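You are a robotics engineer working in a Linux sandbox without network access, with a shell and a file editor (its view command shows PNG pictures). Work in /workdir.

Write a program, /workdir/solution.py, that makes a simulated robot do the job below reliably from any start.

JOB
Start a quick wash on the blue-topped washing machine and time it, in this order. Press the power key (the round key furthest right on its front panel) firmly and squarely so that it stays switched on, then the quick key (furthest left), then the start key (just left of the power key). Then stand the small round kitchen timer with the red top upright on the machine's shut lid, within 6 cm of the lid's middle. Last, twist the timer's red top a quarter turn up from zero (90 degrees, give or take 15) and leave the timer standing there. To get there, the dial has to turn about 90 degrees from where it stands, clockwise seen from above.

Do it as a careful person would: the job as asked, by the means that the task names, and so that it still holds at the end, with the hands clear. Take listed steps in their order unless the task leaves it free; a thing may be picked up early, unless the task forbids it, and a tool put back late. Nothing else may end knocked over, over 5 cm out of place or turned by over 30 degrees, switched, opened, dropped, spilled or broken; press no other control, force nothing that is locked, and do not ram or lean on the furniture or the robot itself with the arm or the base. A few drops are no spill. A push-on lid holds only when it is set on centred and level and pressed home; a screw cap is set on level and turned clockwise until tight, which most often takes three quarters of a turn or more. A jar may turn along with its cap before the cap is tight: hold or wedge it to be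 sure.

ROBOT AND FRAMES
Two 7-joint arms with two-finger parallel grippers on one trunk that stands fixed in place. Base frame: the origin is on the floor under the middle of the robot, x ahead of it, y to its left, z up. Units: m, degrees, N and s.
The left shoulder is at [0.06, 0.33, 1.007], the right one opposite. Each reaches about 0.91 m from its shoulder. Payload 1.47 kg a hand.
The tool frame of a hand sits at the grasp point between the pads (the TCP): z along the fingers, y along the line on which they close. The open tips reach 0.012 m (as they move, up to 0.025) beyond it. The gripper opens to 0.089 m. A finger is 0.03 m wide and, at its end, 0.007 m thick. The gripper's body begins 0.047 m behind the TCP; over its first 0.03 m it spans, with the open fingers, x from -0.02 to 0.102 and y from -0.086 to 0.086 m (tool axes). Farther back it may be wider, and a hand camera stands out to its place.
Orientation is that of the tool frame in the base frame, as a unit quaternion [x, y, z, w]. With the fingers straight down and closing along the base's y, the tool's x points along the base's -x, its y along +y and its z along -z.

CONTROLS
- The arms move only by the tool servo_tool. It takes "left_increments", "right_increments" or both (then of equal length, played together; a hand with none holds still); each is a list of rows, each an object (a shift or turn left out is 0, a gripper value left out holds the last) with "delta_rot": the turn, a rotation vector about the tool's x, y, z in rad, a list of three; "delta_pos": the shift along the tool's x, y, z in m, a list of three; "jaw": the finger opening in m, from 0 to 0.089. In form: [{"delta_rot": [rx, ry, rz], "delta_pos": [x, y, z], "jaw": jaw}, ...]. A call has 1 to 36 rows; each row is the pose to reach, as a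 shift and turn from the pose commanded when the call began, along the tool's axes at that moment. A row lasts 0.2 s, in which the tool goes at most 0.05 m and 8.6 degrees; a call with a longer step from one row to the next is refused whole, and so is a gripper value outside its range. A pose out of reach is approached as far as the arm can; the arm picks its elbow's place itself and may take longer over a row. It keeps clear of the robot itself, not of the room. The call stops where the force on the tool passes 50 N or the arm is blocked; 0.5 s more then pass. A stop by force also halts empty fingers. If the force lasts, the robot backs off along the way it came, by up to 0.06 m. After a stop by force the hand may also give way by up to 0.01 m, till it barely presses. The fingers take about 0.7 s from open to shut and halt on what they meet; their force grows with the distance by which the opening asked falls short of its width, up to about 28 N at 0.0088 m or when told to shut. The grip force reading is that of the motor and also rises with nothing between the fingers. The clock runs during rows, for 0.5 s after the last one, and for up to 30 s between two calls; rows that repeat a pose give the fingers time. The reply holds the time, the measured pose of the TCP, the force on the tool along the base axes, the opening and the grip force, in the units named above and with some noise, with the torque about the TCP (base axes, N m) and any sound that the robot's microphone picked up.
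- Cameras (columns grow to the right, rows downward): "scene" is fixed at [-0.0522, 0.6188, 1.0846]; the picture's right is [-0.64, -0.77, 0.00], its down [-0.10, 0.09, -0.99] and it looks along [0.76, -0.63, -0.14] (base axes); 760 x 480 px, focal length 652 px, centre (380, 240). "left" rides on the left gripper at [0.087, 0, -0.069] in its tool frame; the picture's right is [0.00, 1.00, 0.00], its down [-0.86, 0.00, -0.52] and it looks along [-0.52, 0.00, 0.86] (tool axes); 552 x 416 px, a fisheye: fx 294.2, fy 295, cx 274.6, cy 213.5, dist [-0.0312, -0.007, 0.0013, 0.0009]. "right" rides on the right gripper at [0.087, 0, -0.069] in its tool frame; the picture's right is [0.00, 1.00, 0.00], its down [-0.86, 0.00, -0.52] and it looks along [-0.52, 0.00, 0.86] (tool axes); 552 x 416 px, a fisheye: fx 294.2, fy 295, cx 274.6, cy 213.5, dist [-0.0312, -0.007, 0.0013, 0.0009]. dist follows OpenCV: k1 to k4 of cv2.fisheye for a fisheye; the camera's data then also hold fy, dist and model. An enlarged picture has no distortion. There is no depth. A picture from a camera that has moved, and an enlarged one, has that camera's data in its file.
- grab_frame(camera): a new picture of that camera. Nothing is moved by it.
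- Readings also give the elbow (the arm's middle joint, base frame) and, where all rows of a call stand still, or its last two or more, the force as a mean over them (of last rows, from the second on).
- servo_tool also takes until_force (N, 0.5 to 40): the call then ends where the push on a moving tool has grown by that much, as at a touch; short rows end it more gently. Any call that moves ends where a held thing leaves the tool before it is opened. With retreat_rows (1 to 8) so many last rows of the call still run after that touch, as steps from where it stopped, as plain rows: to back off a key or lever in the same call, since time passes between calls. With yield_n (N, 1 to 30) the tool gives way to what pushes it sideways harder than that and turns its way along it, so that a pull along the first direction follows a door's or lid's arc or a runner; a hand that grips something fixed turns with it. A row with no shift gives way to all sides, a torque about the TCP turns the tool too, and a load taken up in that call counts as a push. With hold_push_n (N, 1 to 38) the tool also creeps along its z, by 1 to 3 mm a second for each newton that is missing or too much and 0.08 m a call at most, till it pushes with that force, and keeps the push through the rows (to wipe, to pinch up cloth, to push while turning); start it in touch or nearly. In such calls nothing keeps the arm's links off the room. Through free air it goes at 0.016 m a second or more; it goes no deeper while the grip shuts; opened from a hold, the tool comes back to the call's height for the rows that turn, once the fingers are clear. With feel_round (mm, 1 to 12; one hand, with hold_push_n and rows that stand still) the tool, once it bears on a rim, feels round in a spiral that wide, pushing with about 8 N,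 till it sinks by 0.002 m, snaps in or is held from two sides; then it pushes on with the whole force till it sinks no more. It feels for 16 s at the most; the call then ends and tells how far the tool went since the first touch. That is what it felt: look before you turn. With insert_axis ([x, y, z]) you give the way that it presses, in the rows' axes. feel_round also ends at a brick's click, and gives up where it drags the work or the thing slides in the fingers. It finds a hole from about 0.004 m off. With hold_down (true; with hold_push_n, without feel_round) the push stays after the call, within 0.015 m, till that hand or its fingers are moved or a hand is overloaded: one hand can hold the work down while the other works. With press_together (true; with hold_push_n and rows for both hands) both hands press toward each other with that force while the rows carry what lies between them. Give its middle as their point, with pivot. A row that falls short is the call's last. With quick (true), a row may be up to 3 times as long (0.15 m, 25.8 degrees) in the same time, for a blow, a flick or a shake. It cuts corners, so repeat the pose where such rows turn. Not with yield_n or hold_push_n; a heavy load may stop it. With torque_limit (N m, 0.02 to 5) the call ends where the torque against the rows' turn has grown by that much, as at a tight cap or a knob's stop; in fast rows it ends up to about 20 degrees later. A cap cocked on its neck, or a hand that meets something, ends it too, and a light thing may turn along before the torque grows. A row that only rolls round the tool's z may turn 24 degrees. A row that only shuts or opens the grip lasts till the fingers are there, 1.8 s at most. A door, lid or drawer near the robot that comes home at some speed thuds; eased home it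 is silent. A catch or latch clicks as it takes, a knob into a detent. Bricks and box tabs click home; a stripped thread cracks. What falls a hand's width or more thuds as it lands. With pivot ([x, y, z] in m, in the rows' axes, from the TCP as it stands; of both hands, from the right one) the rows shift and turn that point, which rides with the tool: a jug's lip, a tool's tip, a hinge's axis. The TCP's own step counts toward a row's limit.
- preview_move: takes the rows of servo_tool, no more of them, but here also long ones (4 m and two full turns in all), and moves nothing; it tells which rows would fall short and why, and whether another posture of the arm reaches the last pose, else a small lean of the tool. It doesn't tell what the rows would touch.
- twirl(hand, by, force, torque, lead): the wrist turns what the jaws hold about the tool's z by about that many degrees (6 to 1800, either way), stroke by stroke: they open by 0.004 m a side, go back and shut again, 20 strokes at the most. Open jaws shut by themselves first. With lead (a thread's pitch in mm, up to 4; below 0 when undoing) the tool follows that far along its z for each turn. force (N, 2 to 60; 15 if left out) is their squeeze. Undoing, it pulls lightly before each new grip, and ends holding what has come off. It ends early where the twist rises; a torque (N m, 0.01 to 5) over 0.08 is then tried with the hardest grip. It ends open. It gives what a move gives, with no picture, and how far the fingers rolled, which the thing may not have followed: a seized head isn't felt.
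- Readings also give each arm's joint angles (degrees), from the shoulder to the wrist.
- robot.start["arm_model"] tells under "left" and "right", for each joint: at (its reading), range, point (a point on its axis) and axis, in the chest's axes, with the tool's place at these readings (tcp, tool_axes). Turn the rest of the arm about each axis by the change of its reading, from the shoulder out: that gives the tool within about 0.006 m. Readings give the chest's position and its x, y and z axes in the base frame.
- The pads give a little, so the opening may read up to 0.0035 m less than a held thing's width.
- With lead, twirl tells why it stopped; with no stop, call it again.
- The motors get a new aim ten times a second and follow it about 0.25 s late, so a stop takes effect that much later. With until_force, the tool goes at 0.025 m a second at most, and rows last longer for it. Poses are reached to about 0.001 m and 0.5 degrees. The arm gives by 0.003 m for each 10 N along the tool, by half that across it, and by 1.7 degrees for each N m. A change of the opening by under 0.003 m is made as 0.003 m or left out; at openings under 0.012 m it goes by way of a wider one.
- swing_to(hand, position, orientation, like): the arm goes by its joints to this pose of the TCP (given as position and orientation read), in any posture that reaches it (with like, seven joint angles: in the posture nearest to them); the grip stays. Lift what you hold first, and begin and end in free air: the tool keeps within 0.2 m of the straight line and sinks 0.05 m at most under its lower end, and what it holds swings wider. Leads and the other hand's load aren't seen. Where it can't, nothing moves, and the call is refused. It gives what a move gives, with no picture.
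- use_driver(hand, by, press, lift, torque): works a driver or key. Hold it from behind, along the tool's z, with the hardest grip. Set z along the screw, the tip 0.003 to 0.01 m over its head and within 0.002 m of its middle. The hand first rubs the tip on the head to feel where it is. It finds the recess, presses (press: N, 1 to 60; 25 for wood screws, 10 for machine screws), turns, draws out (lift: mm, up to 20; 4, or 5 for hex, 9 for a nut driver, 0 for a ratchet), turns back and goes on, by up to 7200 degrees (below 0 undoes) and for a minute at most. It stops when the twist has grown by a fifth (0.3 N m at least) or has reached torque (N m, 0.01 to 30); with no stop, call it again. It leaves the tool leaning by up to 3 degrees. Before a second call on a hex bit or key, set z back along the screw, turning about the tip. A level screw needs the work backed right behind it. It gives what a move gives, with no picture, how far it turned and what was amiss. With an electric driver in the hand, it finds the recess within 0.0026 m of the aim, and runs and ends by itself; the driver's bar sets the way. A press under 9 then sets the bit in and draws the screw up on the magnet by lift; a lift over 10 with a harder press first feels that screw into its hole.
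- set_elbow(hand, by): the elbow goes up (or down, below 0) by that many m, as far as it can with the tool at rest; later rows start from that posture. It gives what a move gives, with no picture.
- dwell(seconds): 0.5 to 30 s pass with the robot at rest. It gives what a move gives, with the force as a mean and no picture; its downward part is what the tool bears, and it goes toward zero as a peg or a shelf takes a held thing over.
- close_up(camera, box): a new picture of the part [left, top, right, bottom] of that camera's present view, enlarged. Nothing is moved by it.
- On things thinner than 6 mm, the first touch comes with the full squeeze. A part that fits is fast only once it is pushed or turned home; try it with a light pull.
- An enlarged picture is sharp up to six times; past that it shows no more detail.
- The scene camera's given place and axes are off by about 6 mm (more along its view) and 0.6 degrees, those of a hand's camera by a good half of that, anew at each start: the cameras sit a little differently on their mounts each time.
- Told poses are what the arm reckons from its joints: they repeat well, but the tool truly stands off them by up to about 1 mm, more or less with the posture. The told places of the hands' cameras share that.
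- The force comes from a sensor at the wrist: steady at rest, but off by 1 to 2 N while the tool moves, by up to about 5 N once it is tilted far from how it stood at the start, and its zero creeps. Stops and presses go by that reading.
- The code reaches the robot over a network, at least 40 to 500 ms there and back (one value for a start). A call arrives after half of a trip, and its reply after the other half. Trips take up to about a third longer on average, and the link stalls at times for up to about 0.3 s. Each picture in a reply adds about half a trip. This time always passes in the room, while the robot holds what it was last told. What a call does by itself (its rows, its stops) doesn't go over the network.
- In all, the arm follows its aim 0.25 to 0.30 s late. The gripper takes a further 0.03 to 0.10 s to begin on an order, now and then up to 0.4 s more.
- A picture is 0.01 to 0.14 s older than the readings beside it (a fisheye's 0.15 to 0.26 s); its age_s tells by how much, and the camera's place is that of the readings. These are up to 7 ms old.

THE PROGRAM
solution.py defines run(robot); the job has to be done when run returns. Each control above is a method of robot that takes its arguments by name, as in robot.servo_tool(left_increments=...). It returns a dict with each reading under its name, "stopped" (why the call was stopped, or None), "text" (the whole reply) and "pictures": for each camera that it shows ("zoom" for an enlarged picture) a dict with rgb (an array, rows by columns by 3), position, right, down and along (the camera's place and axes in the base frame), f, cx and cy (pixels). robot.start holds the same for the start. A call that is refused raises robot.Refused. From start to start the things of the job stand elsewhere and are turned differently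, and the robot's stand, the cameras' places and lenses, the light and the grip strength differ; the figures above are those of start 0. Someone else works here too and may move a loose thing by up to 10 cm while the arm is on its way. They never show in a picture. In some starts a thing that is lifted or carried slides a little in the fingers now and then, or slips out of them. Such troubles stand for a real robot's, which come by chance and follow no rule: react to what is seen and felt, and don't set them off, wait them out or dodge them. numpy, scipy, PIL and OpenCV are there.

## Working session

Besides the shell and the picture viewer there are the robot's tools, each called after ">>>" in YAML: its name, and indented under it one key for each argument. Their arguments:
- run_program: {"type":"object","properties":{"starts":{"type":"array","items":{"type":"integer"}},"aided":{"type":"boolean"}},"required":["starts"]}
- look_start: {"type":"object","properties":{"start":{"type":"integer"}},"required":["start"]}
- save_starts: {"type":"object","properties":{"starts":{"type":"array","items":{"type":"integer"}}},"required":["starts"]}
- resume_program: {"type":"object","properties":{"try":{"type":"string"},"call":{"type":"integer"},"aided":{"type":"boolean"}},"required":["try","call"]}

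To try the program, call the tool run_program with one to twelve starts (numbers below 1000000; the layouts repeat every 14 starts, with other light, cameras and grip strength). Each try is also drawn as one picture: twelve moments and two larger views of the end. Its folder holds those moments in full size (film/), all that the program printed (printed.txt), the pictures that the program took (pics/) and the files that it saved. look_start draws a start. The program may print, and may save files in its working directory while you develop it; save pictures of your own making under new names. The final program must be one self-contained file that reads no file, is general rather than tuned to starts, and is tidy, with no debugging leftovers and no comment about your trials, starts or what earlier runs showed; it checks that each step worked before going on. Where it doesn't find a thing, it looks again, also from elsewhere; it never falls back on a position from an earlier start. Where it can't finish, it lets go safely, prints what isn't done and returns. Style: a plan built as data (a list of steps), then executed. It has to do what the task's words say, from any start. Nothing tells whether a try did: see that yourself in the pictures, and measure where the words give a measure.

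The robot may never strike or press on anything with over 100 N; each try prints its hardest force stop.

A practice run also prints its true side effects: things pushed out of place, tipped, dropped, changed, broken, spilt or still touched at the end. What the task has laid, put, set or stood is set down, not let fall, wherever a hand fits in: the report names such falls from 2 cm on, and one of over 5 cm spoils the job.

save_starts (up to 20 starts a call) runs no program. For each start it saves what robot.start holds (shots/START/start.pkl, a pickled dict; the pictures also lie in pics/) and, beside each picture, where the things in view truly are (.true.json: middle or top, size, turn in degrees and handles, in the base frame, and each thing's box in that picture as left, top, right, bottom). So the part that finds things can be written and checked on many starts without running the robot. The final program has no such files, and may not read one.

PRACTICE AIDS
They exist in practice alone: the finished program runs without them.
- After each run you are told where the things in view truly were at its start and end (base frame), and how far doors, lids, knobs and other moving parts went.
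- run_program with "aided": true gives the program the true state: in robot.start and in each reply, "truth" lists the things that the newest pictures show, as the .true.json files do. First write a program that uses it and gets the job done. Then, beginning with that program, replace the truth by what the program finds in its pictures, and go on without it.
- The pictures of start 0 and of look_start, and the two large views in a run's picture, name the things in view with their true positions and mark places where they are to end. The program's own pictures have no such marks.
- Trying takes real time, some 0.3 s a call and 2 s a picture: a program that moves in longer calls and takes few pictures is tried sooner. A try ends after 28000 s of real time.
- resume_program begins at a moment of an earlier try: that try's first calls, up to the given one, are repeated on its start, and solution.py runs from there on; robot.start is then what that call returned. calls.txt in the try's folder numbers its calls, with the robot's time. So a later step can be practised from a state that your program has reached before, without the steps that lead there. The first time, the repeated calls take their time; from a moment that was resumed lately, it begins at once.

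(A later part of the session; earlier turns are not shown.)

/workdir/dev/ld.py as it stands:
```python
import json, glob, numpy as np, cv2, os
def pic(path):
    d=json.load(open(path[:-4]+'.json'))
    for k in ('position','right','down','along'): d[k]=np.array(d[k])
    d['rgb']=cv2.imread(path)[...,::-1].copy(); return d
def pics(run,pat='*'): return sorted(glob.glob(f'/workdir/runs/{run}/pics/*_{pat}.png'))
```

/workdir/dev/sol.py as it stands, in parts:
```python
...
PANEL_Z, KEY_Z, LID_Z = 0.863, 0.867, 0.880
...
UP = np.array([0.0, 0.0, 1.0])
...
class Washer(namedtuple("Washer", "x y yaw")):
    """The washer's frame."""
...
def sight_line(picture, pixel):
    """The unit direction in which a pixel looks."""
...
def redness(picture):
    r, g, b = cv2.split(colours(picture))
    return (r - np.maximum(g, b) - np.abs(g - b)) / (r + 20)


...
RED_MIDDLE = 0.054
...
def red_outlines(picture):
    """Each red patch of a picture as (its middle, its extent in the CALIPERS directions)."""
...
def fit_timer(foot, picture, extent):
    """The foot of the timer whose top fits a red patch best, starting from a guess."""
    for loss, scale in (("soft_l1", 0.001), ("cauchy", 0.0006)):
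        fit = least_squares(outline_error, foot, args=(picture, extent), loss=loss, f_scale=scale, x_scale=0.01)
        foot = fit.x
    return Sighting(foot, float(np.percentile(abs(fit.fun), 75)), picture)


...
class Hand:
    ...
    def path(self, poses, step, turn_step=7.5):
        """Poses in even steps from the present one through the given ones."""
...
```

```bash
cd /workdir/runs/011_start5 && grep -n "" printed.txt | sed -n 55,200p | cut -c1-260; ls pics | grep png | tr '\n' ' '
```

```text
55: washer_from_camera(pic,(0.728,-0.076,7.375)) -> ([0.176, 0.093, -1.083],0.725) 
56: washer_from_camera(pic,(0.728,-0.076,7.375)) -> ([0.19, -0.041, -1.082],0.744) 
57: washer_from_camera(pic,(0.728,-0.076,7.375)) -> ([0.147, 0.021, -1.083],0.667) 
58: mount_error((pic,pic,pic),(0.728,-0.076,7.375)) -> [0.001, 0.003, 0.004] 
59:  #56 t95.7 l n14   at[0.6273, 0.2663, 0.9953] F[-1.1, -0.4, 0.1] T0.04 w0.0889/0.1 q[17, -1, -11, 128, -1, 18, 0] 
60:  #57 t96.9 l n1 0.085  at[0.6274, 0.2665, 0.9953] F[-0.9, -0.6, 0.1] T0.05 w0.0847/0.1 q[17, -1, -11, 128, -1, 18, 0] 
61: sight_timer -> S([0.7094, 0.2558, 0.851],0.18) TRUE [0.711, 0.256, 0.853] ptr 48.0 tilt 0 dial 0.0 err [-1.6 -0.2 -2. ]
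62: find_rims(pic,[0.709, 0.256, 0.851],(0.728,-0.076,7.375)) -> (([0.717, 0.4, 0.913],0.065)) 
63: plan_carry(,()) -> (([0.709, 0.256, 0.893],3.485,35.000),([0.733, -0.075, 0.922],-31.055,35.000)) 
64:  #64 t100.5 l n4   at[0.6637, 0.252, 0.9583] F[-0.8, -0.9, 0.2] T0.06 w0.0847/0.1 q[20, 10, -13, 122, -17, 16, 27] 
65: sight_timer -> S([0.7896, 0.2837, 0.8497],0.24) TRUE [0.791, 0.284, 0.853] ptr 48.0 tilt 0 dial 0.0 err [-1.4 -0.3 -3.3]
66: straddle_timer(,([0.709, 0.256, 0.893],3.485,35.000)) -> False 
67:  #68 t103.1 l n4   at[0.7083, 0.289, 0.9952] F[-0.8, -0.5, 0.2] T0.05 w0.0847/0.2 q[8, 13, -5, 111, 3, 21, -2] 
68:  #69 t104.0 l n1 0.085  at[0.7082, 0.289, 0.9952] F[-0.7, -0.6, 0.2] T0.05 w0.0847/0.0 q[8, 13, -5, 111, 3, 21, -2] 
69: sight_timer -> S([0.7891, 0.2835, 0.8507],0.31) TRUE [0.791, 0.284, 0.853] ptr 48.0 tilt 0 dial 0.0 err [-1.9 -0.5 -2.3]
70: find_rims(pic,[0.789, 0.284, 0.851],(0.728,-0.076,7.375)) -> (([0.719, 0.402, 0.913],0.065)) 
71: plan_carry(,(([0.709, 0.256, 0.893],3.485,35.000))) -> (([0.789, 0.284, 0.893],-43.648,35.000),([0.733, -0.075, 0.922],-31.055,35.000)) 
72:  #76 t108.4 l n8   at[0.7554, 0.316, 0.9585] F[-0.9, -0.2, 0.4] T0.06 w0.0847/0.1 q[-15, 30, 13, 88, 29, 42, -67] 
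73: sight_timer -> S([0.789, 0.2846, 0.8518],0.34) TRUE [0.791, 0.284, 0.853] ptr 48.0 tilt 0 dial 0.0 err [-2.   0.6 -1.2]
74:  #79 t110.5 l n3   at[0.7559, 0.316, 0.9588] F[-0.6, -0.4, 0.3] T0.06 w0.0847/0.0 q[-15, 30, 13, 88, 29, 42, -67] 
75:  #80 t114.7 l n17  [('until_', 4)] at[0.7889, 0.2839, 0.8937] F[-0.7, -0.3, 0.6] T0.06 w0.0847/0.1 q[-11, 41, 14, 82, 28, 36, -67] 
76: sight_timer -> S([0.7899, 0.2845, 0.8497],0.34) TRUE [0.791, 0.284, 0.853] ptr 48.0 tilt 0 dial 0.0 err [-1.1  0.5 -3.3]
77: straddle_timer(,([0.789, 0.284, 0.893],-43.648,35.000)) -> True 
78:  #83 t117.4 l n1 0.0  at[0.789, 0.2841, 0.894] F[-0.5, -0.4, 0.5] T0.07 w0.0619/20.3 q[-11, 41, 14, 82, 28, 36, -67] 
79:  #84 t119.3 l n6   at[0.7891, 0.2842, 0.9385] F[-0.5, 0.0, -1.1] T0.03 w0.0619/20.0 q[-11, 38, 13, 80, 26, 41, -63] 
80:  #85 t124.3 l n21   at[0.7338, -0.0757, 0.9384] F[-0.2, -0.4, -1.4] T0.04 w0.0619/20.2 q[35, 44, -6, 72, 7, 28, -4] 
81:  #86 t127.4 l n33  [('until_', 3)] at[0.7347, -0.0752, 0.9215] F[-0.4, -0.5, 0.3] T0.07 w0.0619/19.5 q[35, 45, -6, 74, 7, 26, -4] ["stopped in row 12 (left hand): the force on the tool changed by as much as was asked; the commanded pose now lies on the row
82:  #87 t128.6 l n1 0.085  at[0.7347, -0.0752, 0.9216] F[-0.8, -0.4, 0.5] T0.07 w0.0851/0.0 q[35, 46, -6, 73, 7, 27, -4] 
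83:  #88 t130.3 l n5   at[0.6904, -0.0487, 0.9946] F[-0.8, -0.6, 0.0] T0.07 w0.0851/0.0 q[36, 30, -6, 87, 6, 29, -4] 
84:  #89 t134.5 l n17   at[0.3805, 0.33, 1.1476] F[-0.4, -0.3, -0.1] T0.0 w0.0851/0.1 q[28, -30, -19, 113, -10, 96, 11] 
85:  #91 t138.4 r n14   at[0.6569, -0.1032, 0.9946] F[0.3, -0.4, 1.0] T0.04 w0.0/16.5 q[17, 11, 4, 113, -2, 21, 1] 
86:  #92 t139.9 r n1 0.085  at[0.6567, -0.1033, 0.9953] F[0.2, -0.4, 1.1] T0.04 w0.0851/0.0 q[17, 11, 4, 113, -2, 21, 1] 
87: sight_timer -> S([0.7364, -0.0774, 0.8792],0.33) TRUE [0.736, -0.076, 0.88] ptr 61.0 tilt 0 dial 0.0 err [ 0.4 -1.4 -0.8]
88:done: stand the timer on the lid
89:  #96 t142.8 r n5   at[0.5803, -0.1361, 0.995] F[0.2, -0.4, 1.1] T0.03 w0.0851/0.1 q[16, -4, 5, 132, 1, 17, -1] 
90: sight_timer -> S([0.7381, -0.0769, 0.8777],0.19) TRUE [0.736, -0.076, 0.88] ptr 61.0 tilt 0 dial 0.0 err [ 2.1 -0.9 -2.3]
91: pointer_bearing(S([0.7381, -0.0769, 0.8777],0.19)) -> None 
92:  #100 t146.2 r n8   at[0.6613, 0.039, 0.9942] F[-0.1, -0.1, 0.9] T0.0 w0.0851/0.1 q[28, 24, 6, 94, -20, 28, 26] 
93: sight_timer -> None TRUE [0.736, -0.076, 0.88] ptr 61.0 tilt 0 dial 0.0
94:  #103 t149.6 r n10   at[0.7556, -0.215, 0.9948] F[0.2, -0.3, 0.9] T0.03 w0.0851/0.1 q[-5, 25, 15, 95, 3, 27, -15] 
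95: sight_timer -> S([0.7365, -0.0765, 0.88],0.30) TRUE [0.736, -0.076, 0.88] ptr 61.0 tilt 0 dial 0.0 err [ 0.5 -0.5 -0. ]
96: pointer_bearing(S([0.7365, -0.0765, 0.88],0.30)) -> None 
97:  #107 t153.4 r n10   at[0.5838, -0.0319, 0.9941] F[0.1, -0.2, 0.9] T0.02 w0.0851/0.1 q[17, 5, 13, 121, -19, 20, 25] 
98: sight_timer -> S([0.7379, -0.0779, 0.8774],0.32) TRUE [0.736, -0.076, 0.88] ptr 61.0 tilt 0 dial 0.0 err [ 1.9 -1.9 -2.6]
99: pointer_bearing(S([0.7379, -0.0779, 0.8774],0.32)) -> None 
100:  #111 t156.8 r n8   at[0.6521, -0.2114, 0.9953] F[0.2, -0.3, 1.3] T0.05 w0.0851/0.0 q[1, 5, 10, 120, 14, 20, -22] 
101: sight_timer -> S([0.7372, -0.0759, 0.8778],0.15) TRUE [0.736, -0.076, 0.88] ptr 61.0 tilt 0 dial 0.0 err [ 1.2  0.1 -2.2]
102: pointer_bearing(S([0.7372, -0.0759, 0.8778],0.15)) -> None 
103: read_dial -> (None,None) TRUE [0.736, -0.076, 0.88] ptr 61.0 tilt 0 dial 0.0
104:  #114 preview: right hand would fall short: row 2, 3, 4, 5, 6, 7 (row 2: the arm is stretched; short by 0.03 m and 10.0 degrees; no clear posture reaches the last pose from here; it doe
105: plan_stroke(,90.000,0.017) -> (([0.737, -0.076, 0.919],65.561,12.000),([0.737, -0.076, 0.919],-24.439,12.000)) 
106:  #116 t160.7 r n9   at[0.7304, -0.0916, 0.9965] F[-0.3, -0.1, 0.0] T-0.01 w0.0851/0.0 q[12, 51, 14, 40, -2, 82, -46] 
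107: sight_timer -> S([0.7365, -0.0768, 0.8799],0.25) TRUE [0.736, -0.076, 0.88] ptr 61.0 tilt 0 dial 0.0 err [ 0.5 -0.8 -0.1]
108:  #119 t162.8 r n3   at[0.7303, -0.0916, 0.9969] F[0.0, 0.1, 0.1] T-0.01 w0.0851/0.1 q[11, 50, 14, 42, -2, 80, -46] 
109:  #120 t167.0 r n17  [('until_', 4)] at[0.7364, -0.077, 0.9193] F[0.1, 0.1, 0.1] T0.0 w0.0851/0.0 q[11, 52, 14, 51, -2, 70, -46] 
110: sight_timer -> S([0.7366, -0.0774, 0.8798],0.52) TRUE [0.736, -0.076, 0.88] ptr 61.0 tilt 0 dial 0.0 err [ 0.6 -1.4 -0.2]
111: straddle_timer(,([0.737, -0.076, 0.919],65.561,12.000)) -> True 
112:  #123 t169.5 r n1 0.0  at[0.7362, -0.0768, 0.9191] F[-0.3, 0.0, 0.0] T0.0 w0.0616/19.6 q[11, 52, 13, 52, -2, 69, -46] 
113:  #124 t173.1 r n14   at[0.7363, -0.0762, 0.919] F[-0.9, 0.1, -0.1] T0.01 w0.0616/20.0 q[28, 51, -9, 52, -1, 69, 47] 
114:  #125 t174.4 r n1 0.085  at[0.7365, -0.0767, 0.919] F[-0.2, -0.2, -0.1] T0.01 w0.0851/0.1 q[28, 51, -9, 52, -1, 69, 47] 
115:  #126 t176.2 r n5   at[0.7211, -0.0705, 0.9953] F[-0.2, -0.4, -0.2] T-0.01 w0.0851/0.1 q[28, 49, -9, 43, -1, 80, 47] 
116: turn_timer(,90.000) -> None 
117:  #128 t179.0 r n9   at[0.6606, -0.1054, 0.9948] F[0.2, -0.4, 0.9] T0.04 w0.0851/0.1 q[21, 12, -1, 113, 0, 21, 1] 
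118:  #129 t180.0 r n1 0.085  at[0.6606, -0.1054, 0.995] F[0.3, -0.5, 1.0] T0.05 w0.0851/0.0 q[21, 12, -1, 113, 0, 21, 1] 
119: sight_timer -> S([0.7365, -0.0776, 0.8793],0.33) TRUE [0.736, -0.076, 0.88] ptr 331.0 tilt 0 dial 0.0 err [ 0.5 -1.6 -0.7]
120:  #133 t183.3 r n7   at[0.7543, -0.2148, 0.9951] F[0.2, -0.2, 0.9] T0.02 w0.0851/0.0 q[6, 24, 3, 95, 13, 28, -22] 
121: sight_timer -> S([0.7369, -0.0769, 0.8802],0.24) TRUE [0.736, -0.076, 0.88] ptr 331.0 tilt 0 dial 0.0 err [ 0.9 -0.9  0.2]
122: pointer_bearing(S([0.7369, -0.0769, 0.8802],0.24)) -> 332.000 
123: numeral_bearing(S([0.7369, -0.0769, 0.8802],0.24)) -> -28.604 
124: read_dial -> (332.000,360.604) TRUE [0.736, -0.076, 0.88] ptr 331.0 tilt 0 dial 0.0
125:  #136 preview: right hand would fall short: row 2, 3, 4, 5, 6, 7 (row 2: the arm is stretched; short by 0.036 m and 14.0 degrees; no clear posture reaches the last pose from here; it do
126: plan_stroke(,90.000,0.017) -> (([0.737, -0.077, 0.919],65.496,12.000),([0.737, -0.077, 0.919],-24.504,12.000)) 
127:  #138 t187.3 r n9   at[0.73, -0.0927, 0.9969] F[0.1, -0.1, -0.4] T-0.01 w0.0851/0.0 q[12, 49, 11, 42, 1, 80, -47] 
128: sight_timer -> S([0.7369, -0.077, 0.8799],0.23) TRUE [0.736, -0.076, 0.88] ptr 331.0 tilt 0 dial 0.0 err [ 0.9 -1.  -0.1]
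129:  #141 t189.5 r n3   at[0.7299, -0.0925, 0.9966] F[0.0, -0.1, -0.1] T0.0 w0.0851/0.1 q[12, 49, 11, 42, 1, 80, -47] 
130:  #142 t193.7 r n17  [('until_', 4)] at[0.737, -0.0768, 0.9189] F[0.2, -0.1, -0.4] T0.01 w0.0851/0.0 q[13, 51, 11, 52, 0, 69, -47] 
131: sight_timer -> S([0.7372, -0.0773, 0.88],0.51) TRUE [0.736, -0.076, 0.88] ptr 331.0 tilt 0 dial 0.0 err [ 1.2 -1.3 -0. ]
132: straddle_timer(,([0.737, -0.077, 0.919],65.496,12.000)) -> True 
133:  #145 t195.8 r n1 0.0  at[0.7369, -0.0766, 0.9191] F[0.3, -0.3, 0.0] T0.01 w0.0616/19.5 q[13, 51, 11, 52, 1, 69, -47] 
134:  #146 t199.4 r n14   at[0.737, -0.0765, 0.9191] F[-0.6, 0.0, 0.1] T0.02 w0.0616/19.8 q[29, 51, -12, 52, 1, 69, 47] 
135:  #147 t200.7 r n1 0.085  at[0.737, -0.0765, 0.9191] F[-0.2, 0.1, 0.0] T0.0 w0.0851/0.2 q[29, 51, -12, 52, 1, 69, 47] 
136:  #148 t202.5 r n5   at[0.7218, -0.0698, 0.9945] F[-0.2, -0.1, -0.1] T0.0 w0.0851/0.0 q[30, 49, -12, 43, 0, 80, 47] 
137: turn_timer(,90.000) -> None 
138:  #150 t205.3 r n9   at[0.6612, -0.1061, 0.995] F[-0.1, -0.5, 1.0] T0.03 w0.0851/0.1 q[26, 12, -6, 112, 4, 21, -2] 
139:  #151 t206.3 r n1 0.085  at[0.6613, -0.1059, 0.995] F[-0.1, -0.5, 0.8] T0.04 w0.0851/0.0 q[26, 12, -6, 112, 3, 21, -2] 
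140: sight_timer -> S([0.737, -0.0775, 0.8794],0.30) TRUE [0.737, -0.076, 0.88] ptr 241.0 tilt 0 dial 0.0 err [-0.  -1.5 -0.6]
141:  #155 t209.3 r n6   at[0.6508, -0.2108, 0.9959] F[0.3, -0.5, 0.7] T0.04 w0.0851/0.0 q[16, 5, -5, 121, 16, 20, -23] 
142: sight_timer -> S([0.7382, -0.076, 0.8779],0.17) TRUE [0.737, -0.076, 0.88] ptr 241.0 tilt 0 dial 0.0 err [ 1.2 -0.  -2.1]
143: pointer_bearing(S([0.7382, -0.076, 0.8779],0.17)) -> 240.000 
144: numeral_bearing(S([0.7382, -0.076, 0.8779],0.17)) -> -0.304 
145: read_dial -> (240.000,240.304) TRUE [0.737, -0.076, 0.88] ptr 241.0 tilt 0 dial 0.0
146:  #158 preview: right hand would fall short: row 2, 3, 4, 5, 6, 7 (row 2: the arm is stretched; short by 0.036 m and 12.0 degrees; no clear posture reaches the last pose from here; it do
147:  #159 preview: right hand would fall short: row 2, 7 (row 2: the arm is stretched; short by 0.007 m and 2.0 degrees; no clear posture reaches the last pose from here; it does with the t
148: plan_stroke(,92.696,0.041) -> (([0.738, -0.076, 0.944],66.874,22.000),([0.738, -0.076, 0.944],-25.822,22.000)) 
149:  #161 t213.5 r n9   at[0.7112, -0.0632, 1.0187] F[-0.1, -0.2, 0.5] T0.01 w0.0851/0.0 q[36, 38, -14, 61, -9, 68, 54] 
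150: sight_timer -> S([0.7361, -0.0771, 0.882],0.32) TRUE [0.737, -0.076, 0.88] ptr 241.0 tilt 0 dial 0.0 err [-0.9 -1.1  2. ]
151:  #164 t215.7 r n3   at[0.7093, -0.0645, 1.0185] F[-0.5, -0.1, 0.3] T0.01 w0.0851/0.1 q[36, 38, -14, 62, -10, 67, 54] 
152:  #165 t219.8 r n17  [('until_', 4)] at[0.736, -0.0771, 0.9441] F[-0.6, -0.4, 0.2] T0.03 w0.0851/0.0 q[33, 44, -14, 65, -9, 59, 55] 
153: sight_timer -> S([0.7358, -0.0772, 0.8792],0.38) TRUE [0.737, -0.076, 0.88] ptr 241.0 tilt 0 dial 0.0 err [-1.2 -1.2 -0.8]
154: straddle_timer(,([0.738, -0.076, 0.944],-25.822,22.000)) -> True 
155:  #168 t222.5 r n1 0.0  at[0.7359, -0.0769, 0.9443] F[-0.5, -0.2, 0.3] T0.01 w0.0619/20.2 q[33, 44, -14, 65, -9, 59, 55] 
156:  #169 t223.8 r n1 0.085  at[0.736, -0.0769, 0.9443] F[-0.4, -0.3, 0.2] T0.03 w0.0851/0.1 q[33, 44, -14, 65, -9, 59, 55] 
157:  #170 t227.6 r n15   at[0.7361, -0.0769, 0.9436] F[0.0, -0.1, 0.3] T0.0 w0.0851/0.1 q[3, 44, 21, 65, 2, 58, -51] 
158:  #171 t229.5 r n1 0.0  at[0.7361, -0.077, 0.9446] F[-0.1, 0.2, 2.6] T0.01 w0.0616/20.2 q[3, 44, 21, 65, 2, 58, -51] 
159:  #172 t230.8 r n3   at[0.7365, -0.0768, 0.9443] F[-5.1, -2.2, 15.0] T0.02 w0.0616/19.6 q[3, 44, 21, 66, 3, 57, -52] 
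160:  #173 t232.2 r n3   at[0.7366, -0.077, 0.943] F[-1.3, -0.3, 17.0] T0.07 w0.0616/20.1 q[2, 44, 22, 67, 3, 56, -52] 
161:  #174 t233.6 r n3   at[0.7365, -0.0769, 0.9384] F[0.9, -0.5, 15.5] T0.08 w0.0612/19.8 q[2, 44, 22, 66, 3, 56, -52] 
162:  #175 t234.9 r n3   at[0.7367, -0.0769, 0.9328] F[0.5, 0.0, 14.3] T0.15 w0.0616/20.0 q[2, 45, 22, 66, 3, 57, -52] 
163:  #176 t240.5 r n24   at[0.7346, -0.0774, 0.9254] F[-0.9, 0.3, 6.5] T0.04 w0.0612/19.8 q[35, 44, -15, 68, -8, 56, 54] 
164:  #177 t241.9 r n3   at[0.7348, -0.0774, 0.9254] F[-1.4, -0.9, 4.6] T0.05 w0.0612/20.0 q[35, 44, -15, 67, -8, 56, 55] 
165:  #178 t243.2 r n3   at[0.7341, -0.078, 0.9255] F[0.4, 0.5, 3.3] T0.04 w0.0612/19.9 q[35, 44, -15, 68, -8, 55, 55] 
166:  #179 t244.4 r n1 0.085  at[0.7339, -0.0782, 0.9239] F[-0.6, -0.5, 0.3] T0.05 w0.0847/0.0 q[35, 44, -15, 68, -8, 55, 55] 
167:  #180 t246.2 r n5   at[0.7075, -0.0658, 0.9951] F[-0.7, -0.4, 0.4] T0.04 w0.0847/0.1 q[37, 37, -16, 67, -9, 63, 55] 
168: twist_dial(,92.696) -> 93.167 
169:  #182 t249.0 r n9   at[0.6506, -0.211, 0.9954] F[-0.1, -0.3, 1.1] T0.03 w0.0847/0.0 q[16, 5, -5, 121, 16, 20, -23] 
170: sight_timer -> S([0.7349, -0.0774, 0.8778],0.17) TRUE [0.733, -0.078, 0.88] ptr 146.0 tilt 0 dial 1.0 err [ 1.9  0.6 -2.2]
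171: pointer_bearing(S([0.7349, -0.0774, 0.8778],0.17)) -> None 
172:  #186 t251.8 r n5   at[0.5787, -0.136, 0.9961] F[0.1, -0.3, 1.2] T0.03 w0.0847/0.1 q[21, -4, 0, 132, 0, 17, 0] 
173: sight_timer -> S([0.7354, -0.0784, 0.8782],0.20) TRUE [0.733, -0.078, 0.88] ptr 146.0 tilt 0 dial 1.0 err [ 2.4 -0.4 -1.8]
174: pointer_bearing(S([0.7354, -0.0784, 0.8782],0.20)) -> None 
175:  #190 t255.2 r n8   at[0.7532, -0.2151, 0.995] F[-0.2, -0.4, 1.1] T0.03 w0.0847/0.0 q[10, 24, -2, 95, 16, 28, -24] 
176: sight_timer -> S([0.7339, -0.0779, 0.8801],0.27) TRUE [0.733, -0.078, 0.88] ptr 146.0 tilt 0 dial 1.0 err [0.9 0.1 0.1]
177: pointer_bearing(S([0.7339, -0.0779, 0.8801],0.27)) -> None 
178:  #194 t259.0 r n10   at[0.5813, -0.0331, 0.9948] F[0.0, -0.7, 1.0] T0.07 w0.0847/0.0 q[36, 5, -6, 121, -15, 20, 22] 
179: sight_timer -> S([0.7353, -0.0797, 0.8776],0.25) TRUE [0.733, -0.078, 0.88] ptr 146.0 tilt 0 dial 1.0 err [ 2.3 -1.7 -2.4]
180: pointer_bearing(S([0.7353, -0.0797, 0.8776],0.25)) -> 145.000 
181: numeral_bearing(S([0.7353, -0.0797, 0.8776],0.25)) -> 24.668 
182: read_dial -> (145.000,120.332) TRUE [0.733, -0.078, 0.88] ptr 146.0 tilt 0 dial 1.0
183:  #198 t262.0 r n6   at[0.6585, -0.108, 0.995] F[0.0, -0.4, 0.9] T0.03 w0.0847/0.1 q[25, 11, -5, 113, 2, 20, -1] 
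184:  #199 t263.0 r n1 0.085  at[0.6584, -0.1081, 0.9949] F[0.1, -0.3, 1.0] T0.02 w0.0847/0.1 q[25, 11, -5, 113, 2, 20, -1] 
185: sight_timer -> S([0.7337, -0.0786, 0.8794],0.34) TRUE [0.733, -0.078, 0.88] ptr 146.0 tilt 0 dial 1.0 err [ 0.7 -0.6 -0.6]
186:  #203 t266.2 r n6   at[0.5815, -0.034, 0.9946] F[-0.2, -0.5, 1.0] T0.04 w0.0847/0.1 q[35, 4, -6, 122, -15, 20, 22] 
187: sight_timer -> S([0.7354, -0.0795, 0.8772],0.30) TRUE [0.733, -0.078, 0.88] ptr 146.0 tilt 0 dial 1.0 err [ 2.4 -1.5 -2.8]
188: pointer_bearing(S([0.7354, -0.0795, 0.8772],0.30)) -> 146.000 
189: numeral_bearing(S([0.7354, -0.0795, 0.8772],0.30)) -> 24.762 
190: read_dial -> (146.000,121.238) TRUE [0.733, -0.078, 0.88] ptr 146.0 tilt 0 dial 1.0
191:  #206 preview: right hand would fall short: row 2, 3, 4, 5, 6, 7 (row 2: the arm is stretched; short by 0.034 m and 12.0 degrees; no clear posture reaches the last pose from here; it do
192:  #207 preview: right hand would fall short: row 2, 7 (row 2: the arm is stretched; short by 0.004 m and 1.0 degrees; no clear posture reaches the last pose from here; it does with the t
193: plan_stroke(,91.762,0.041) -> (([0.735, -0.08, 0.944],66.223,22.000),([0.735, -0.08, 0.944],-25.539,22.000)) 
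194:  #209 t270.3 r n9   at[0.7086, -0.0654, 1.0195] F[-0.3, 0.2, 0.6] T0.01 w0.0847/0.1 q[37, 38, -15, 62, -8, 67, 53] 
195: sight_timer -> S([0.7331, -0.0784, 0.8821],0.33) TRUE [0.733, -0.078, 0.88] ptr 146.0 tilt 0 dial 1.0 err [ 0.1 -0.4  2.1]
196:  #212 t272.4 r n3   at[0.7059, -0.0656, 1.0175] F[-0.4, -0.3, 0.5] T0.03 w0.0847/0.1 q[37, 37, -15, 64, -9, 66, 54] 
197:  #213 t276.6 r n17  [('until_', 4)] at[0.7331, -0.0785, 0.9444] F[-0.3, -0.1, 0.4] T0.01 w0.0847/0.1 q[34, 42, -15, 67, -8, 57, 54] 
198: sight_timer -> S([0.7329, -0.0787, 0.8794],0.41) TRUE [0.733, -0.078, 0.88] ptr 146.0 tilt 0 dial 1.0 err [-0.1 -0.7 -0.6]
199: straddle_timer(,([0.735, -0.08, 0.944],-25.539,22.000)) -> True 
200:  #216 t279.2 r n1 0.0  at[0.7329, -0.0784, 0.9447] F[-0.6, -0.1, 0.3] T0.01 w0.0612/20.1 q[34, 42, -15, 68, -8, 57, 54] 
000_left.png 000_right.png 000_scene.png 001_left.png 002_right.png 003_scene.png 004_left.png 005_zoom.png 015_right.png 017_right.png 020_right.png 022_right.png 023_zoom.png 031_right.png 032_zoom.png 035_right.png 036_zoom.png 043_right.png 044_zoom.png 047_right.png 048_zoom.png 055_right.png 056_zoom.png 061_left.png 064_left.png 066_left.png 071_left.png 072_zoom.png 074_left.png 079_left.png 080_zoom.png 085_left.png 086_zoom.png 087_left.png 092_left.png 094_zoom.png 098_left.png 099_zoom.png 112_right.png 113_zoom.png 117_right.png 118_zoom.png 121_right.png 124_right.png 125_zoom.png 129_right.png 130_zoom.png 133_right.png 134_zoom.png 139_right.png 140_zoom.png 143_right.png 144_zoom.png 154_right.png 155_zoom.png 158_right.png 159_zoom.png 163_right.png 164_zoom.png 168_right.png 169_zoom.png 178_right.png 179_zoom.png 182_right.png 183_zoom.png 189_right.png 190_zoom.png 193_right.png 194_zoom.png 212_right.png 213_zoom.png 216_right.png 217_zoom.png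 221_right.png 222_zoom.png 225_right.png 226_zoom.png 230_right.png 231_zoom.png 234_right.png 235_zoom.png 241_right.png 242_zoom.png 245_right.png 246_zoom.png 266_right.png 267_zoom.png 271_right.png 272_zoom.png 
```

View /workdir/runs/011_start5/pics/121_right.png

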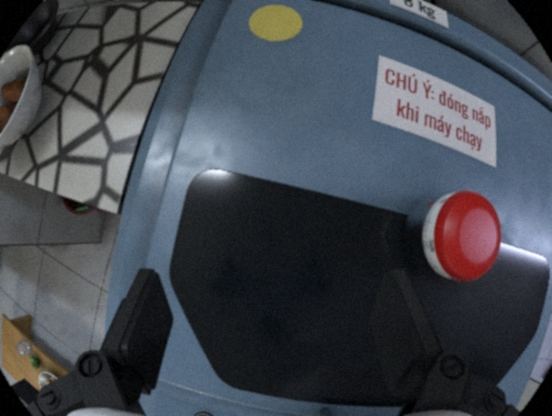

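```bash
cd /workdir/dev && cat > t5.py <<'E'
import sys; sys.path.insert(0,'/workdir/dev')
from sol import *
from ld import pic
p=pic('/workdir/runs/011_start5/pics/121_right.png')
w=Washer(.728,-.076,7.375)
red=redness(p)
mask = cv2.morphologyEx((red > 0.27).astype(np.uint8), cv2.MORPH_OPEN, np.ones((3, 3)))
for c in cv2.findContours(mask, cv2.RETR_EXTERNAL, cv2.CHAIN_APPROX_NONE)[0]:
    a=cv2.contourArea(c); print(a, a/max(1,cv2.contourArea(cv2.convexHull(c))), cv2.boundingRect(c))
for m,e in red_outlines(p):
    line=sight_line(p,m); top = p["position"] + line * (PANEL_Z + RED_MIDDLE - p["position"][2]) / line[2]
    s=fit_timer(top-RED_MIDDLE*UP,p,e); print(m,s.foot,s.misfit)
cv2.imwrite('/tmp/m.png',np.hstack([p['rgb'][...,::-1],np.dstack([mask*255]*3)]))
E
python3 t5.py
```

```text
6.0 1.0 (497, 238, 3, 4)
21.0 0.8235294117647058 (65, 201, 7, 8)
3429.5 0.7434424452633861 (434, 192, 66, 89)
```

View /tmp/m.png

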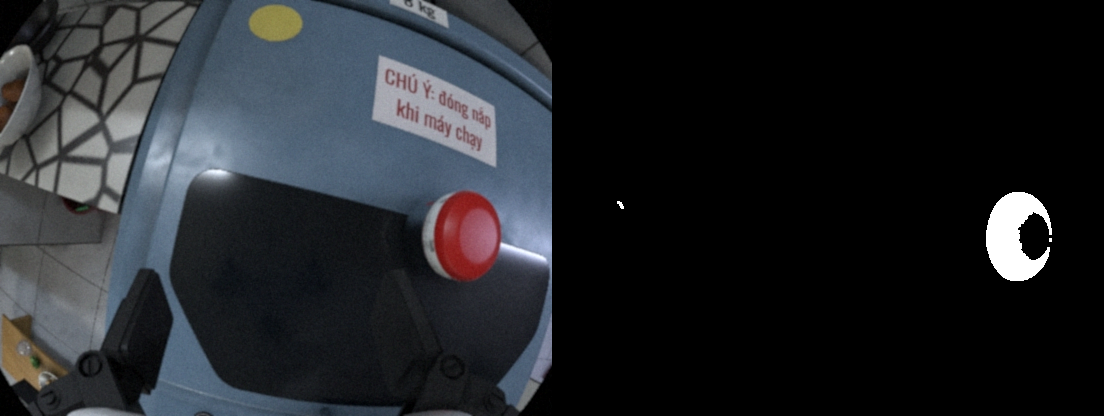

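```bash
cd /workdir/runs && sed -n 200,240p 011_start5/printed.txt | cut -c1-220; for r in 010_start0 010_start1 010_start3 011_start2 011_start3 011_start6; do echo == $r; grep -B12 -A0 "twist_dial" $r/printed.txt | grep -v sight_ | cut -c1-170 | tail -10;  grep read_dial $r/printed.txt | cut -c1-150; done
```

```text
  #216 t279.2 r n1 0.0  at[0.7329, -0.0784, 0.9447] F[-0.6, -0.1, 0.3] T0.01 w0.0612/20.1 q[34, 42, -15, 68, -8, 57, 54] 
  #217 t280.4 r n1 0.085  at[0.7329, -0.0784, 0.9447] F[-0.3, 0.0, 0.4] T0.01 w0.0847/0.1 q[34, 42, -15, 68, -8, 57, 54] 
  #218 t284.2 r n15   at[0.7332, -0.0783, 0.9445] F[0.0, -0.3, 0.8] T0.01 w0.0847/0.1 q[4, 43, 19, 66, 4, 58, -51] 
  #219 t286.1 r n1 0.0  at[0.7333, -0.0785, 0.9446] F[0.1, -0.6, 0.4] T0.0 w0.0616/20.1 q[4, 43, 19, 66, 4, 58, -51] 
  #220 t287.4 r n3   at[0.734, -0.0784, 0.9444] F[-3.5, -1.7, 12.7] T0.01 w0.0616/20.2 q[4, 43, 20, 67, 4, 57, -51] 
  #221 t288.8 r n3   at[0.7339, -0.0783, 0.944] F[-1.6, -0.9, 16.1] T-0.03 w0.0616/20.1 q[4, 43, 20, 68, 4, 56, -51] 
  #222 t290.1 r n3   at[0.734, -0.0783, 0.9415] F[-1.6, -0.9, 16.1] T-0.03 w0.0612/19.9 q[4, 43, 20, 67, 4, 56, -51] 
  #223 t291.5 r n3   at[0.7343, -0.0784, 0.9407] F[-1.5, -1.4, 16.9] T-0.04 w0.0612/20.1 q[4, 43, 20, 68, 4, 56, -51] 
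  #224 t296.9 r n23   at[0.7339, -0.0782, 0.9381] F[-1.6, -1.6, 14.8] T0.08 w0.0612/19.5 q[35, 42, -16, 68, -8, 56, 53] 
  #225 t298.3 r n3   at[0.7327, -0.0787, 0.9381] F[0.6, 0.4, 5.1] T0.01 w0.0612/19.8 q[35, 43, -16, 68, -8, 56, 53] 
  #226 t299.6 r n3   at[0.7325, -0.0787, 0.9382] F[0.7, 0.3, 3.3] T0.01 w0.0612/19.3 q[35, 43, -16, 68, -8, 57, 53] 
  #227 t301.0 r n3   at[0.732, -0.0786, 0.9384] F[0.4, -1.4, 2.9] T-0.04 w0.0612/19.6 q[35, 43, -16, 68, -7, 57, 53] 
  #228 t303.1 r n3   at[0.732, -0.0783, 0.9398] F[-0.4, -0.2, 0.3] T0.01 w0.0612/20.2 q[35, 43, -16, 67, -7, 58, 53] 
  #229 t305.1 r n1 0.085  at[0.7322, -0.079, 0.9387] F[-0.1, -0.2, 0.2] T0.01 w0.0847/0.1 q[35, 43, -16, 67, -7, 57, 53] 
  #230 t306.7 r n4   at[0.7108, -0.0691, 0.9953] F[-0.4, 0.1, 0.2] T0.0 w0.0847/0.1 q[37, 37, -16, 67, -8, 63, 53] 
 twist_dial(,91.762) -> 91.437 
  #232 t309.5 r n9   at[0.5805, -0.0346, 0.9953] F[0.0, -0.4, 1.0] T0.02 w0.0847/0.1 q[39, 4, -9, 122, -15, 20, 22] 
 sight_timer -> S([0.7325, -0.0802, 0.8773],0.25) TRUE [0.731, -0.078, 0.88] ptr 145.0 tilt 0 dial 88.2 err [ 1.5 -2.2 -2.7]
 pointer_bearing(S([0.7325, -0.0802, 0.8773],0.25)) -> 145.000 
 numeral_bearing(S([0.7325, -0.0802, 0.8773],0.25)) -> -2.515 
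 read_dial -> (145.000,147.515) TRUE [0.731, -0.078, 0.88] ptr 145.0 tilt 0 dial 88.2
  #236 t312.5 r n6   at[0.6558, -0.1084, 0.9943] F[0.0, -0.2, 0.9] T0.01 w0.0847/0.0 q[28, 11, -8, 114, 4, 20, -3] 
  #237 t313.5 r n1 0.085  at[0.6558, -0.1083, 0.9944] F[-0.1, 0.0, 1.1] T0.0 w0.0847/0.0 q[28, 11, -8, 114, 4, 20, -3] 
 sight_timer -> S([0.731, -0.0795, 0.8794],0.33) TRUE [0.731, -0.078, 0.88] ptr 145.0 tilt 0 dial 87.8 err [-0.  -1.5 -0.6]
the dial stands at 88 degrees
done: wind the timer a quarter turn
  #240 t317.9 r n14   at[0.3796, -0.3296, 1.1459] F[-0.4, 0.1, -0.4] T0.01 w0.0847/0.0 q[22, -30, -15, 114, -7, 95, 9] 
done: take the hands clear
== 010_start0
  #126 t156.9 r n1 0.0  at[0.7281, -0.072, 0.9412] F[-0.1, 0.5, 0.4] T0.0 w0.0612/27.6 q[33, 50, -18, 52, 5, 72, 46] 
  #127 t158.0 r n1 0.085  at[0.7281, -0.072, 0.9411] F[0.0, -0.2, 0.2] T0.01 w0.0844/0.0 q[33, 50, -18, 52, 5, 72, 46] 
  #128 t161.7 r n15   at[0.7284, -0.0716, 0.9411] F[0.2, -0.1, 0.0] T0.0 w0.0844/0.1 q[15, 49, 6, 52, 4, 71, -50] 
  #129 t163.5 r n1 0.0  at[0.7284, -0.0718, 0.941] F[-0.5, -0.5, -0.2] T0.0 w0.0616/27.8 q[15, 49, 6, 53, 4, 71, -50] 
  #130 t165.8 r n8  [('hold_p', 23)] at[0.7288, -0.0716, 0.9407] F[-7.5, -3.3, 22.2] T-0.03 w0.0616/27.5 q[15, 48, 7, 54, 5, 69, -50] 
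  #131 t173.1 r n33  [('hold_p', 23)] at[0.7313, -0.0715, 0.9367] F[-4.5, -3.1, 23.0] T0.08 w0.0612/27.7 q[33, 50, -18, 53, 4, 70, 46] 
  #132 t174.2 r n2   at[0.7301, -0.0719, 0.9369] F[1.4, -0.2, 2.9] T-0.01 w0.0612/27.1 q[32, 50, -17, 53, 4, 70, 46] 
  #133 t175.2 r n1 0.085  at[0.7289, -0.072, 0.9326] F[0.1, -0.3, -0.1] T0.01 w0.0844/0.1 q[32, 50, -17, 52, 4, 71, 46] 
  #134 t176.7 r n4   at[0.7164, -0.0664, 0.9946] F[0.1, 0.0, 0.0] T0.0 w0.0844/0.1 q[32, 48, -17, 46, 4, 79, 47] 
 twist_dial(,92.978) -> 92.906 
 read_dial -> (None,None) TRUE [0.73, -0.072, 0.88] ptr 19.0 tilt 0 dial 0.1
 read_dial -> (290.000,300.022) TRUE [0.729, -0.076, 0.88] ptr 290.0 tilt 0 dial 0.0
 read_dial -> (289.000,268.141) TRUE [0.728, -0.071, 0.88] ptr 289.0 tilt 0 dial 88.6
== 010_start1
  #114 t156.5 r n1 0.0  at[0.5024, -0.53, 0.9382] F[0.5, 0.4, -0.3] T0.01 w0.062/28.1 q[-34, 5, 10, 116, -1, 59, 5] 
  #115 t157.8 r n1 0.085  at[0.5027, -0.5299, 0.9384] F[0.4, 0.3, -0.2] T0.0 w0.0848/0.2 q[-34, 5, 10, 116, -1, 59, 5] 
  #116 t159.4 r n4   at[0.5027, -0.5299, 0.9383] F[0.1, 0.2, -0.3] T0.0 w0.0848/0.1 q[-34, 5, 10, 116, -1, 59, -3] 
  #117 t161.3 r n1 0.0  at[0.5027, -0.5299, 0.9384] F[0.1, 0.2, -0.1] T0.0 w0.0617/27.4 q[-34, 5, 10, 116, -1, 59, -3] 
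  #118 t163.7 r n8  [('hold_p', 23)] at[0.5044, -0.5306, 0.938] F[-5.6, 2.5, 22.0] T-0.07 w0.0617/28.0 q[-34, 5, 10, 116, -1, 58, -3] 
  #119 t165.3 r n4  [('hold_p', 23)] at[0.5055, -0.5304, 0.9377] F[-4.2, 2.5, 23.2] T0.12 w0.0617/27.8 q[-34, 5, 10, 116, -1, 58, 4] 
  #120 t166.4 r n2   at[0.5028, -0.53, 0.94] F[0.2, 0.2, -2.5] T0.0 w0.0617/27.8 q[-34, 5, 9, 116, -1, 60, 5] 
  #121 t167.6 r n1 0.085  at[0.503, -0.53, 0.9403] F[0.3, 0.2, -0.7] T-0.01 w0.0848/0.2 q[-34, 5, 9, 116, -1, 60, 5] 
  #122 t169.2 r n4   at[0.5033, -0.5298, 0.9954] F[0.6, 0.2, -0.2] T-0.01 w0.0848/0.1 q[-33, 2, 9, 110, 0, 68, 4] 
 twist_dial(,7.846) -> 7.758 
 read_dial -> (151.000,180.789) TRUE [0.504, -0.534, 0.88] ptr 151.0 tilt 0 dial 0.0
 read_dial -> (149.000,146.701) TRUE [0.503, -0.531, 0.88] ptr 148.0 tilt 0 dial 86.9
 read_dial -> (148.000,145.154) TRUE [0.503, -0.531, 0.88] ptr 148.0 tilt 0 dial 86.2
 read_dial -> (146.000,149.840) TRUE [0.503, -0.529, 0.88] ptr 146.0 tilt 0 dial 90.1
== 010_start3
  #156 t227.5 r n1 0.0  at[0.7706, -0.0804, 0.9422] F[-0.1, -0.3, 0.6] T0.04 w0.0622/27.4 q[22, 48, 1, 58, -16, 57, 40] 
  #157 t228.8 r n1 0.085  at[0.7706, -0.0804, 0.9423] F[-0.2, -0.7, 0.5] T0.04 w0.0847/0.2 q[22, 48, 1, 58, -16, 57, 40] 
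  #158 t231.7 r n10   at[0.7704, -0.0807, 0.9419] F[-0.4, -0.1, 0.3] T-0.01 w0.0847/0.1 q[3, 50, 25, 58, -8, 56, -29] 
  #159 t233.7 r n1 0.0  at[0.7708, -0.0807, 0.9429] F[-0.6, -0.8, 2.5] T0.01 w0.0611/27.7 q[3, 50, 24, 58, -8, 56, -29] 
  #160 t236.2 r n8  [('hold_p', 23)] at[0.7709, -0.0806, 0.9424] F[-7.3, -3.3, 22.2] T0.02 w0.0611/27.7 q[2, 49, 25, 61, -8, 53, -30] 
  #161 t241.3 r n21  [('hold_p', 23)] at[0.7722, -0.0756, 0.9378] F[-2.5, 2.2, 22.7] T0.13 w0.0611/28.4 q[24, 47, -2, 60, -15, 53, 40] 
  #162 t242.6 r n2   at[0.7714, -0.0774, 0.938] F[-0.6, 2.5, 7.2] T0.08 w0.0611/27.9 q[23, 48, -1, 59, -14, 55, 40] 
  #163 t244.2 r n1 0.085  at[0.7712, -0.0777, 0.9379] F[-0.6, -0.5, 0.5] T0.04 w0.0844/0.1 q[23, 47, -1, 59, -14, 55, 40] 
  #164 t245.9 r n4   at[0.748, -0.0753, 0.988] F[-0.4, -0.5, 0.3] T0.03 w0.0844/0.0 q[25, 41, -2, 61, -14, 60, 40] 
 twist_dial(,60.171) -> 59.581 
 read_dial -> (322.000,300.109) TRUE [0.778, -0.076, 0.88] ptr 322.0 tilt 0 dial 0.0
 read_dial -> (232.000,239.544) TRUE [0.781, -0.084, 0.88] ptr 232.0 tilt 0 dial 0.0
 read_dial -> (180.000,153.685) TRUE [0.777, -0.081, 0.88] ptr 180.0 tilt 0 dial 33.6
 read_dial -> (180.000,152.829) TRUE [0.777, -0.081, 0.88] ptr 180.0 tilt 0 dial 32.8
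 read_dial -> (177.000,147.090) TRUE [0.775, -0.078, 0.88] ptr 177.0 tilt 0 dial 87.4
== 011_start2
  #145 t198.3 r n1 0.085  at[0.5338, -0.5658, 0.94] F[-0.3, -0.1, 0.2] T0.0 w0.0852/0.0 q[-87, 31, 73, 104, -32, 68, 27] 
  #146 t199.8 r n4   at[0.5338, -0.5658, 0.94] F[0.2, -0.3, 0.3] T-0.01 w0.0852/0.1 q[-88, 33, 74, 104, -34, 69, 18] 
  #147 t201.8 r n1 0.0  at[0.5338, -0.5658, 0.94] F[0.1, -0.1, 0.0] T0.0 w0.0615/21.2 q[-88, 32, 74, 104, -34, 69, 18] 
  #148 t203.1 r n3   at[0.5359, -0.5663, 0.9392] F[-4.7, 0.0, 19.5] T0.06 w0.0615/21.3 q[-88, 33, 75, 104, -35, 69, 19] 
  #149 t204.6 r n3   at[0.536, -0.5663, 0.9389] F[-1.3, 0.1, 19.1] T0.03 w0.0615/20.7 q[-88, 33, 75, 105, -35, 69, 19] 
  #150 t206.0 r n3   at[0.5361, -0.5659, 0.9388] F[-1.0, 0.4, 17.5] T0.16 w0.0615/21.0 q[-87, 31, 73, 105, -33, 67, 27] 
  #151 t207.3 r n3   at[0.533, -0.5654, 0.9388] F[0.7, -0.3, 0.0] T0.01 w0.0615/21.1 q[-88, 31, 73, 105, -32, 68, 27] 
  #152 t208.5 r n1 0.085  at[0.5331, -0.5654, 0.9387] F[0.2, 0.1, -0.1] T0.0 w0.0852/0.1 q[-87, 31, 72, 104, -32, 69, 27] 
  #153 t210.1 r n4   at[0.5325, -0.5655, 0.9953] F[0.2, -0.2, -0.1] T0.0 w0.0852/0.1 q[-89, 29, 77, 99, -28, 76, 25] 
 twist_dial(,10.150) -> 10.005 
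 read_dial -> (23.000,-0.710) TRUE [0.534, -0.573, 0.88] ptr 24.0 tilt 0 dial 0.0
 read_dial -> (115.000,119.440) TRUE [0.536, -0.571, 0.88] ptr 114.0 tilt 0 dial 0.0
 read_dial -> (109.000,83.529) TRUE [0.534, -0.568, 0.88] ptr 110.0 tilt 0 dial 84.1
 read_dial -> (109.000,82.850) TRUE [0.534, -0.568, 0.88] ptr 110.0 tilt 0 dial 83.4
 read_dial -> (109.000,90.844) TRUE [0.533, -0.568, 0.88] ptr 109.0 tilt 0 dial 91.0
== 011_start3
  #134 t207.5 r n3   at[0.7839, -0.0776, 0.9453] F[-3.6, -1.9, 15.9] T0.02 w0.0614/27.8 q[-7, 57, 41, 55, -10, 55, -50] 
  #135 t209.0 r n3   at[0.7839, -0.0777, 0.9452] F[-0.6, 0.2, 17.8] T-0.06 w0.0614/27.7 q[-7, 57, 41, 56, -10, 54, -50] 
  #136 t214.7 r n24   at[0.7843, -0.0768, 0.9429] F[-0.2, -1.1, 15.4] T0.16 w0.0614/26.6 q[31, 51, -10, 55, -22, 56, 63] 
  #137 t216.2 r n3   at[0.7836, -0.0775, 0.9429] F[-0.2, -0.2, 6.2] T0.05 w0.0614/27.0 q[31, 51, -10, 55, -21, 56, 62] 
  #138 t217.6 r n3   at[0.7831, -0.0778, 0.9431] F[-0.3, -0.4, 3.3] T0.05 w0.0614/27.4 q[31, 52, -10, 54, -21, 57, 62] 
  #139 t219.1 r n3   at[0.7827, -0.0783, 0.9432] F[-0.9, -0.7, 2.8] T0.04 w0.0614/26.7 q[30, 51, -10, 54, -21, 57, 62] 
  #140 t220.6 r n3   at[0.7824, -0.0784, 0.9434] F[0.6, -0.2, 1.7] T0.05 w0.0614/26.7 q[30, 51, -10, 55, -21, 56, 62] 
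  #141 t222.3 r n1 0.085  at[0.7824, -0.0785, 0.9433] F[-0.5, -0.5, 0.4] T0.05 w0.0847/0.1 q[30, 51, -10, 56, -21, 56, 62] 
  #142 t224.0 r n4   at[0.7545, -0.0635, 0.9952] F[-0.1, -0.7, 0.4] T0.05 w0.0847/0.0 q[33, 44, -10, 58, -21, 61, 62] 
 twist_dial(,94.259) -> 93.907 
 read_dial -> (323.000,300.281) TRUE [0.784, -0.076, 0.88] ptr 322.0 tilt 0 dial 0.0
 read_dial -> (232.000,238.741) TRUE [0.785, -0.077, 0.88] ptr 233.0 tilt 0 dial 0.0
 read_dial -> (231.000,208.588) TRUE [0.782, -0.079, 0.88] ptr 231.0 tilt 0 dial 89.0
== 011_start6
  #111 t172.1 r n3   at[0.7318, -0.0734, 0.944] F[-3.3, -1.9, 18.4] T0.02 w0.0612/22.2 q[-3, 45, 31, 68, -5, 56, -49] 
  #112 t173.5 r n3   at[0.7318, -0.0735, 0.9439] F[-0.3, -1.2, 17.8] T0.01 w0.0612/21.8 q[-3, 45, 32, 68, -5, 56, -49] 
  #113 t179.1 r n24   at[0.7313, -0.0724, 0.943] F[0.0, 0.1, 16.7] T-0.01 w0.0612/22.3 q[30, 42, -6, 67, -16, 57, 58] 
  #114 t180.5 r n3   at[0.7302, -0.0728, 0.9429] F[0.5, 0.5, 5.4] T-0.01 w0.0612/22.3 q[30, 42, -6, 67, -16, 58, 58] 
  #115 t181.9 r n3   at[0.7299, -0.0729, 0.9431] F[0.8, 1.0, 2.6] T-0.02 w0.0612/21.8 q[30, 42, -6, 67, -16, 58, 58] 
  #116 t183.3 r n3   at[0.7296, -0.0731, 0.9432] F[-0.3, 0.9, 2.3] T0.01 w0.0612/21.8 q[30, 42, -6, 66, -16, 59, 58] 
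  #117 t184.7 r n3   at[0.729, -0.0739, 0.9433] F[-0.5, 0.3, 0.7] T-0.02 w0.0612/22.7 q[29, 42, -6, 67, -16, 58, 58] 
  #118 t186.1 r n1 0.085  at[0.729, -0.0738, 0.9432] F[-0.4, 0.5, -0.1] T-0.01 w0.0848/0.2 q[29, 42, -6, 67, -16, 58, 58] 
  #119 t187.7 r n4   at[0.7104, -0.0643, 0.9952] F[-0.5, 0.4, -0.5] T0.01 w0.0848/0.0 q[31, 37, -5, 66, -16, 64, 58] 
 twist_dial(,93.659) -> 93.627 
 read_dial -> (276.000,299.341) TRUE [0.732, -0.073, 0.88] ptr 276.0 tilt 0 dial 0.1
 read_dial -> (275.000,271.797) TRUE [0.729, -0.074, 0.88] ptr 275.0 tilt 0 dial 92.1
```

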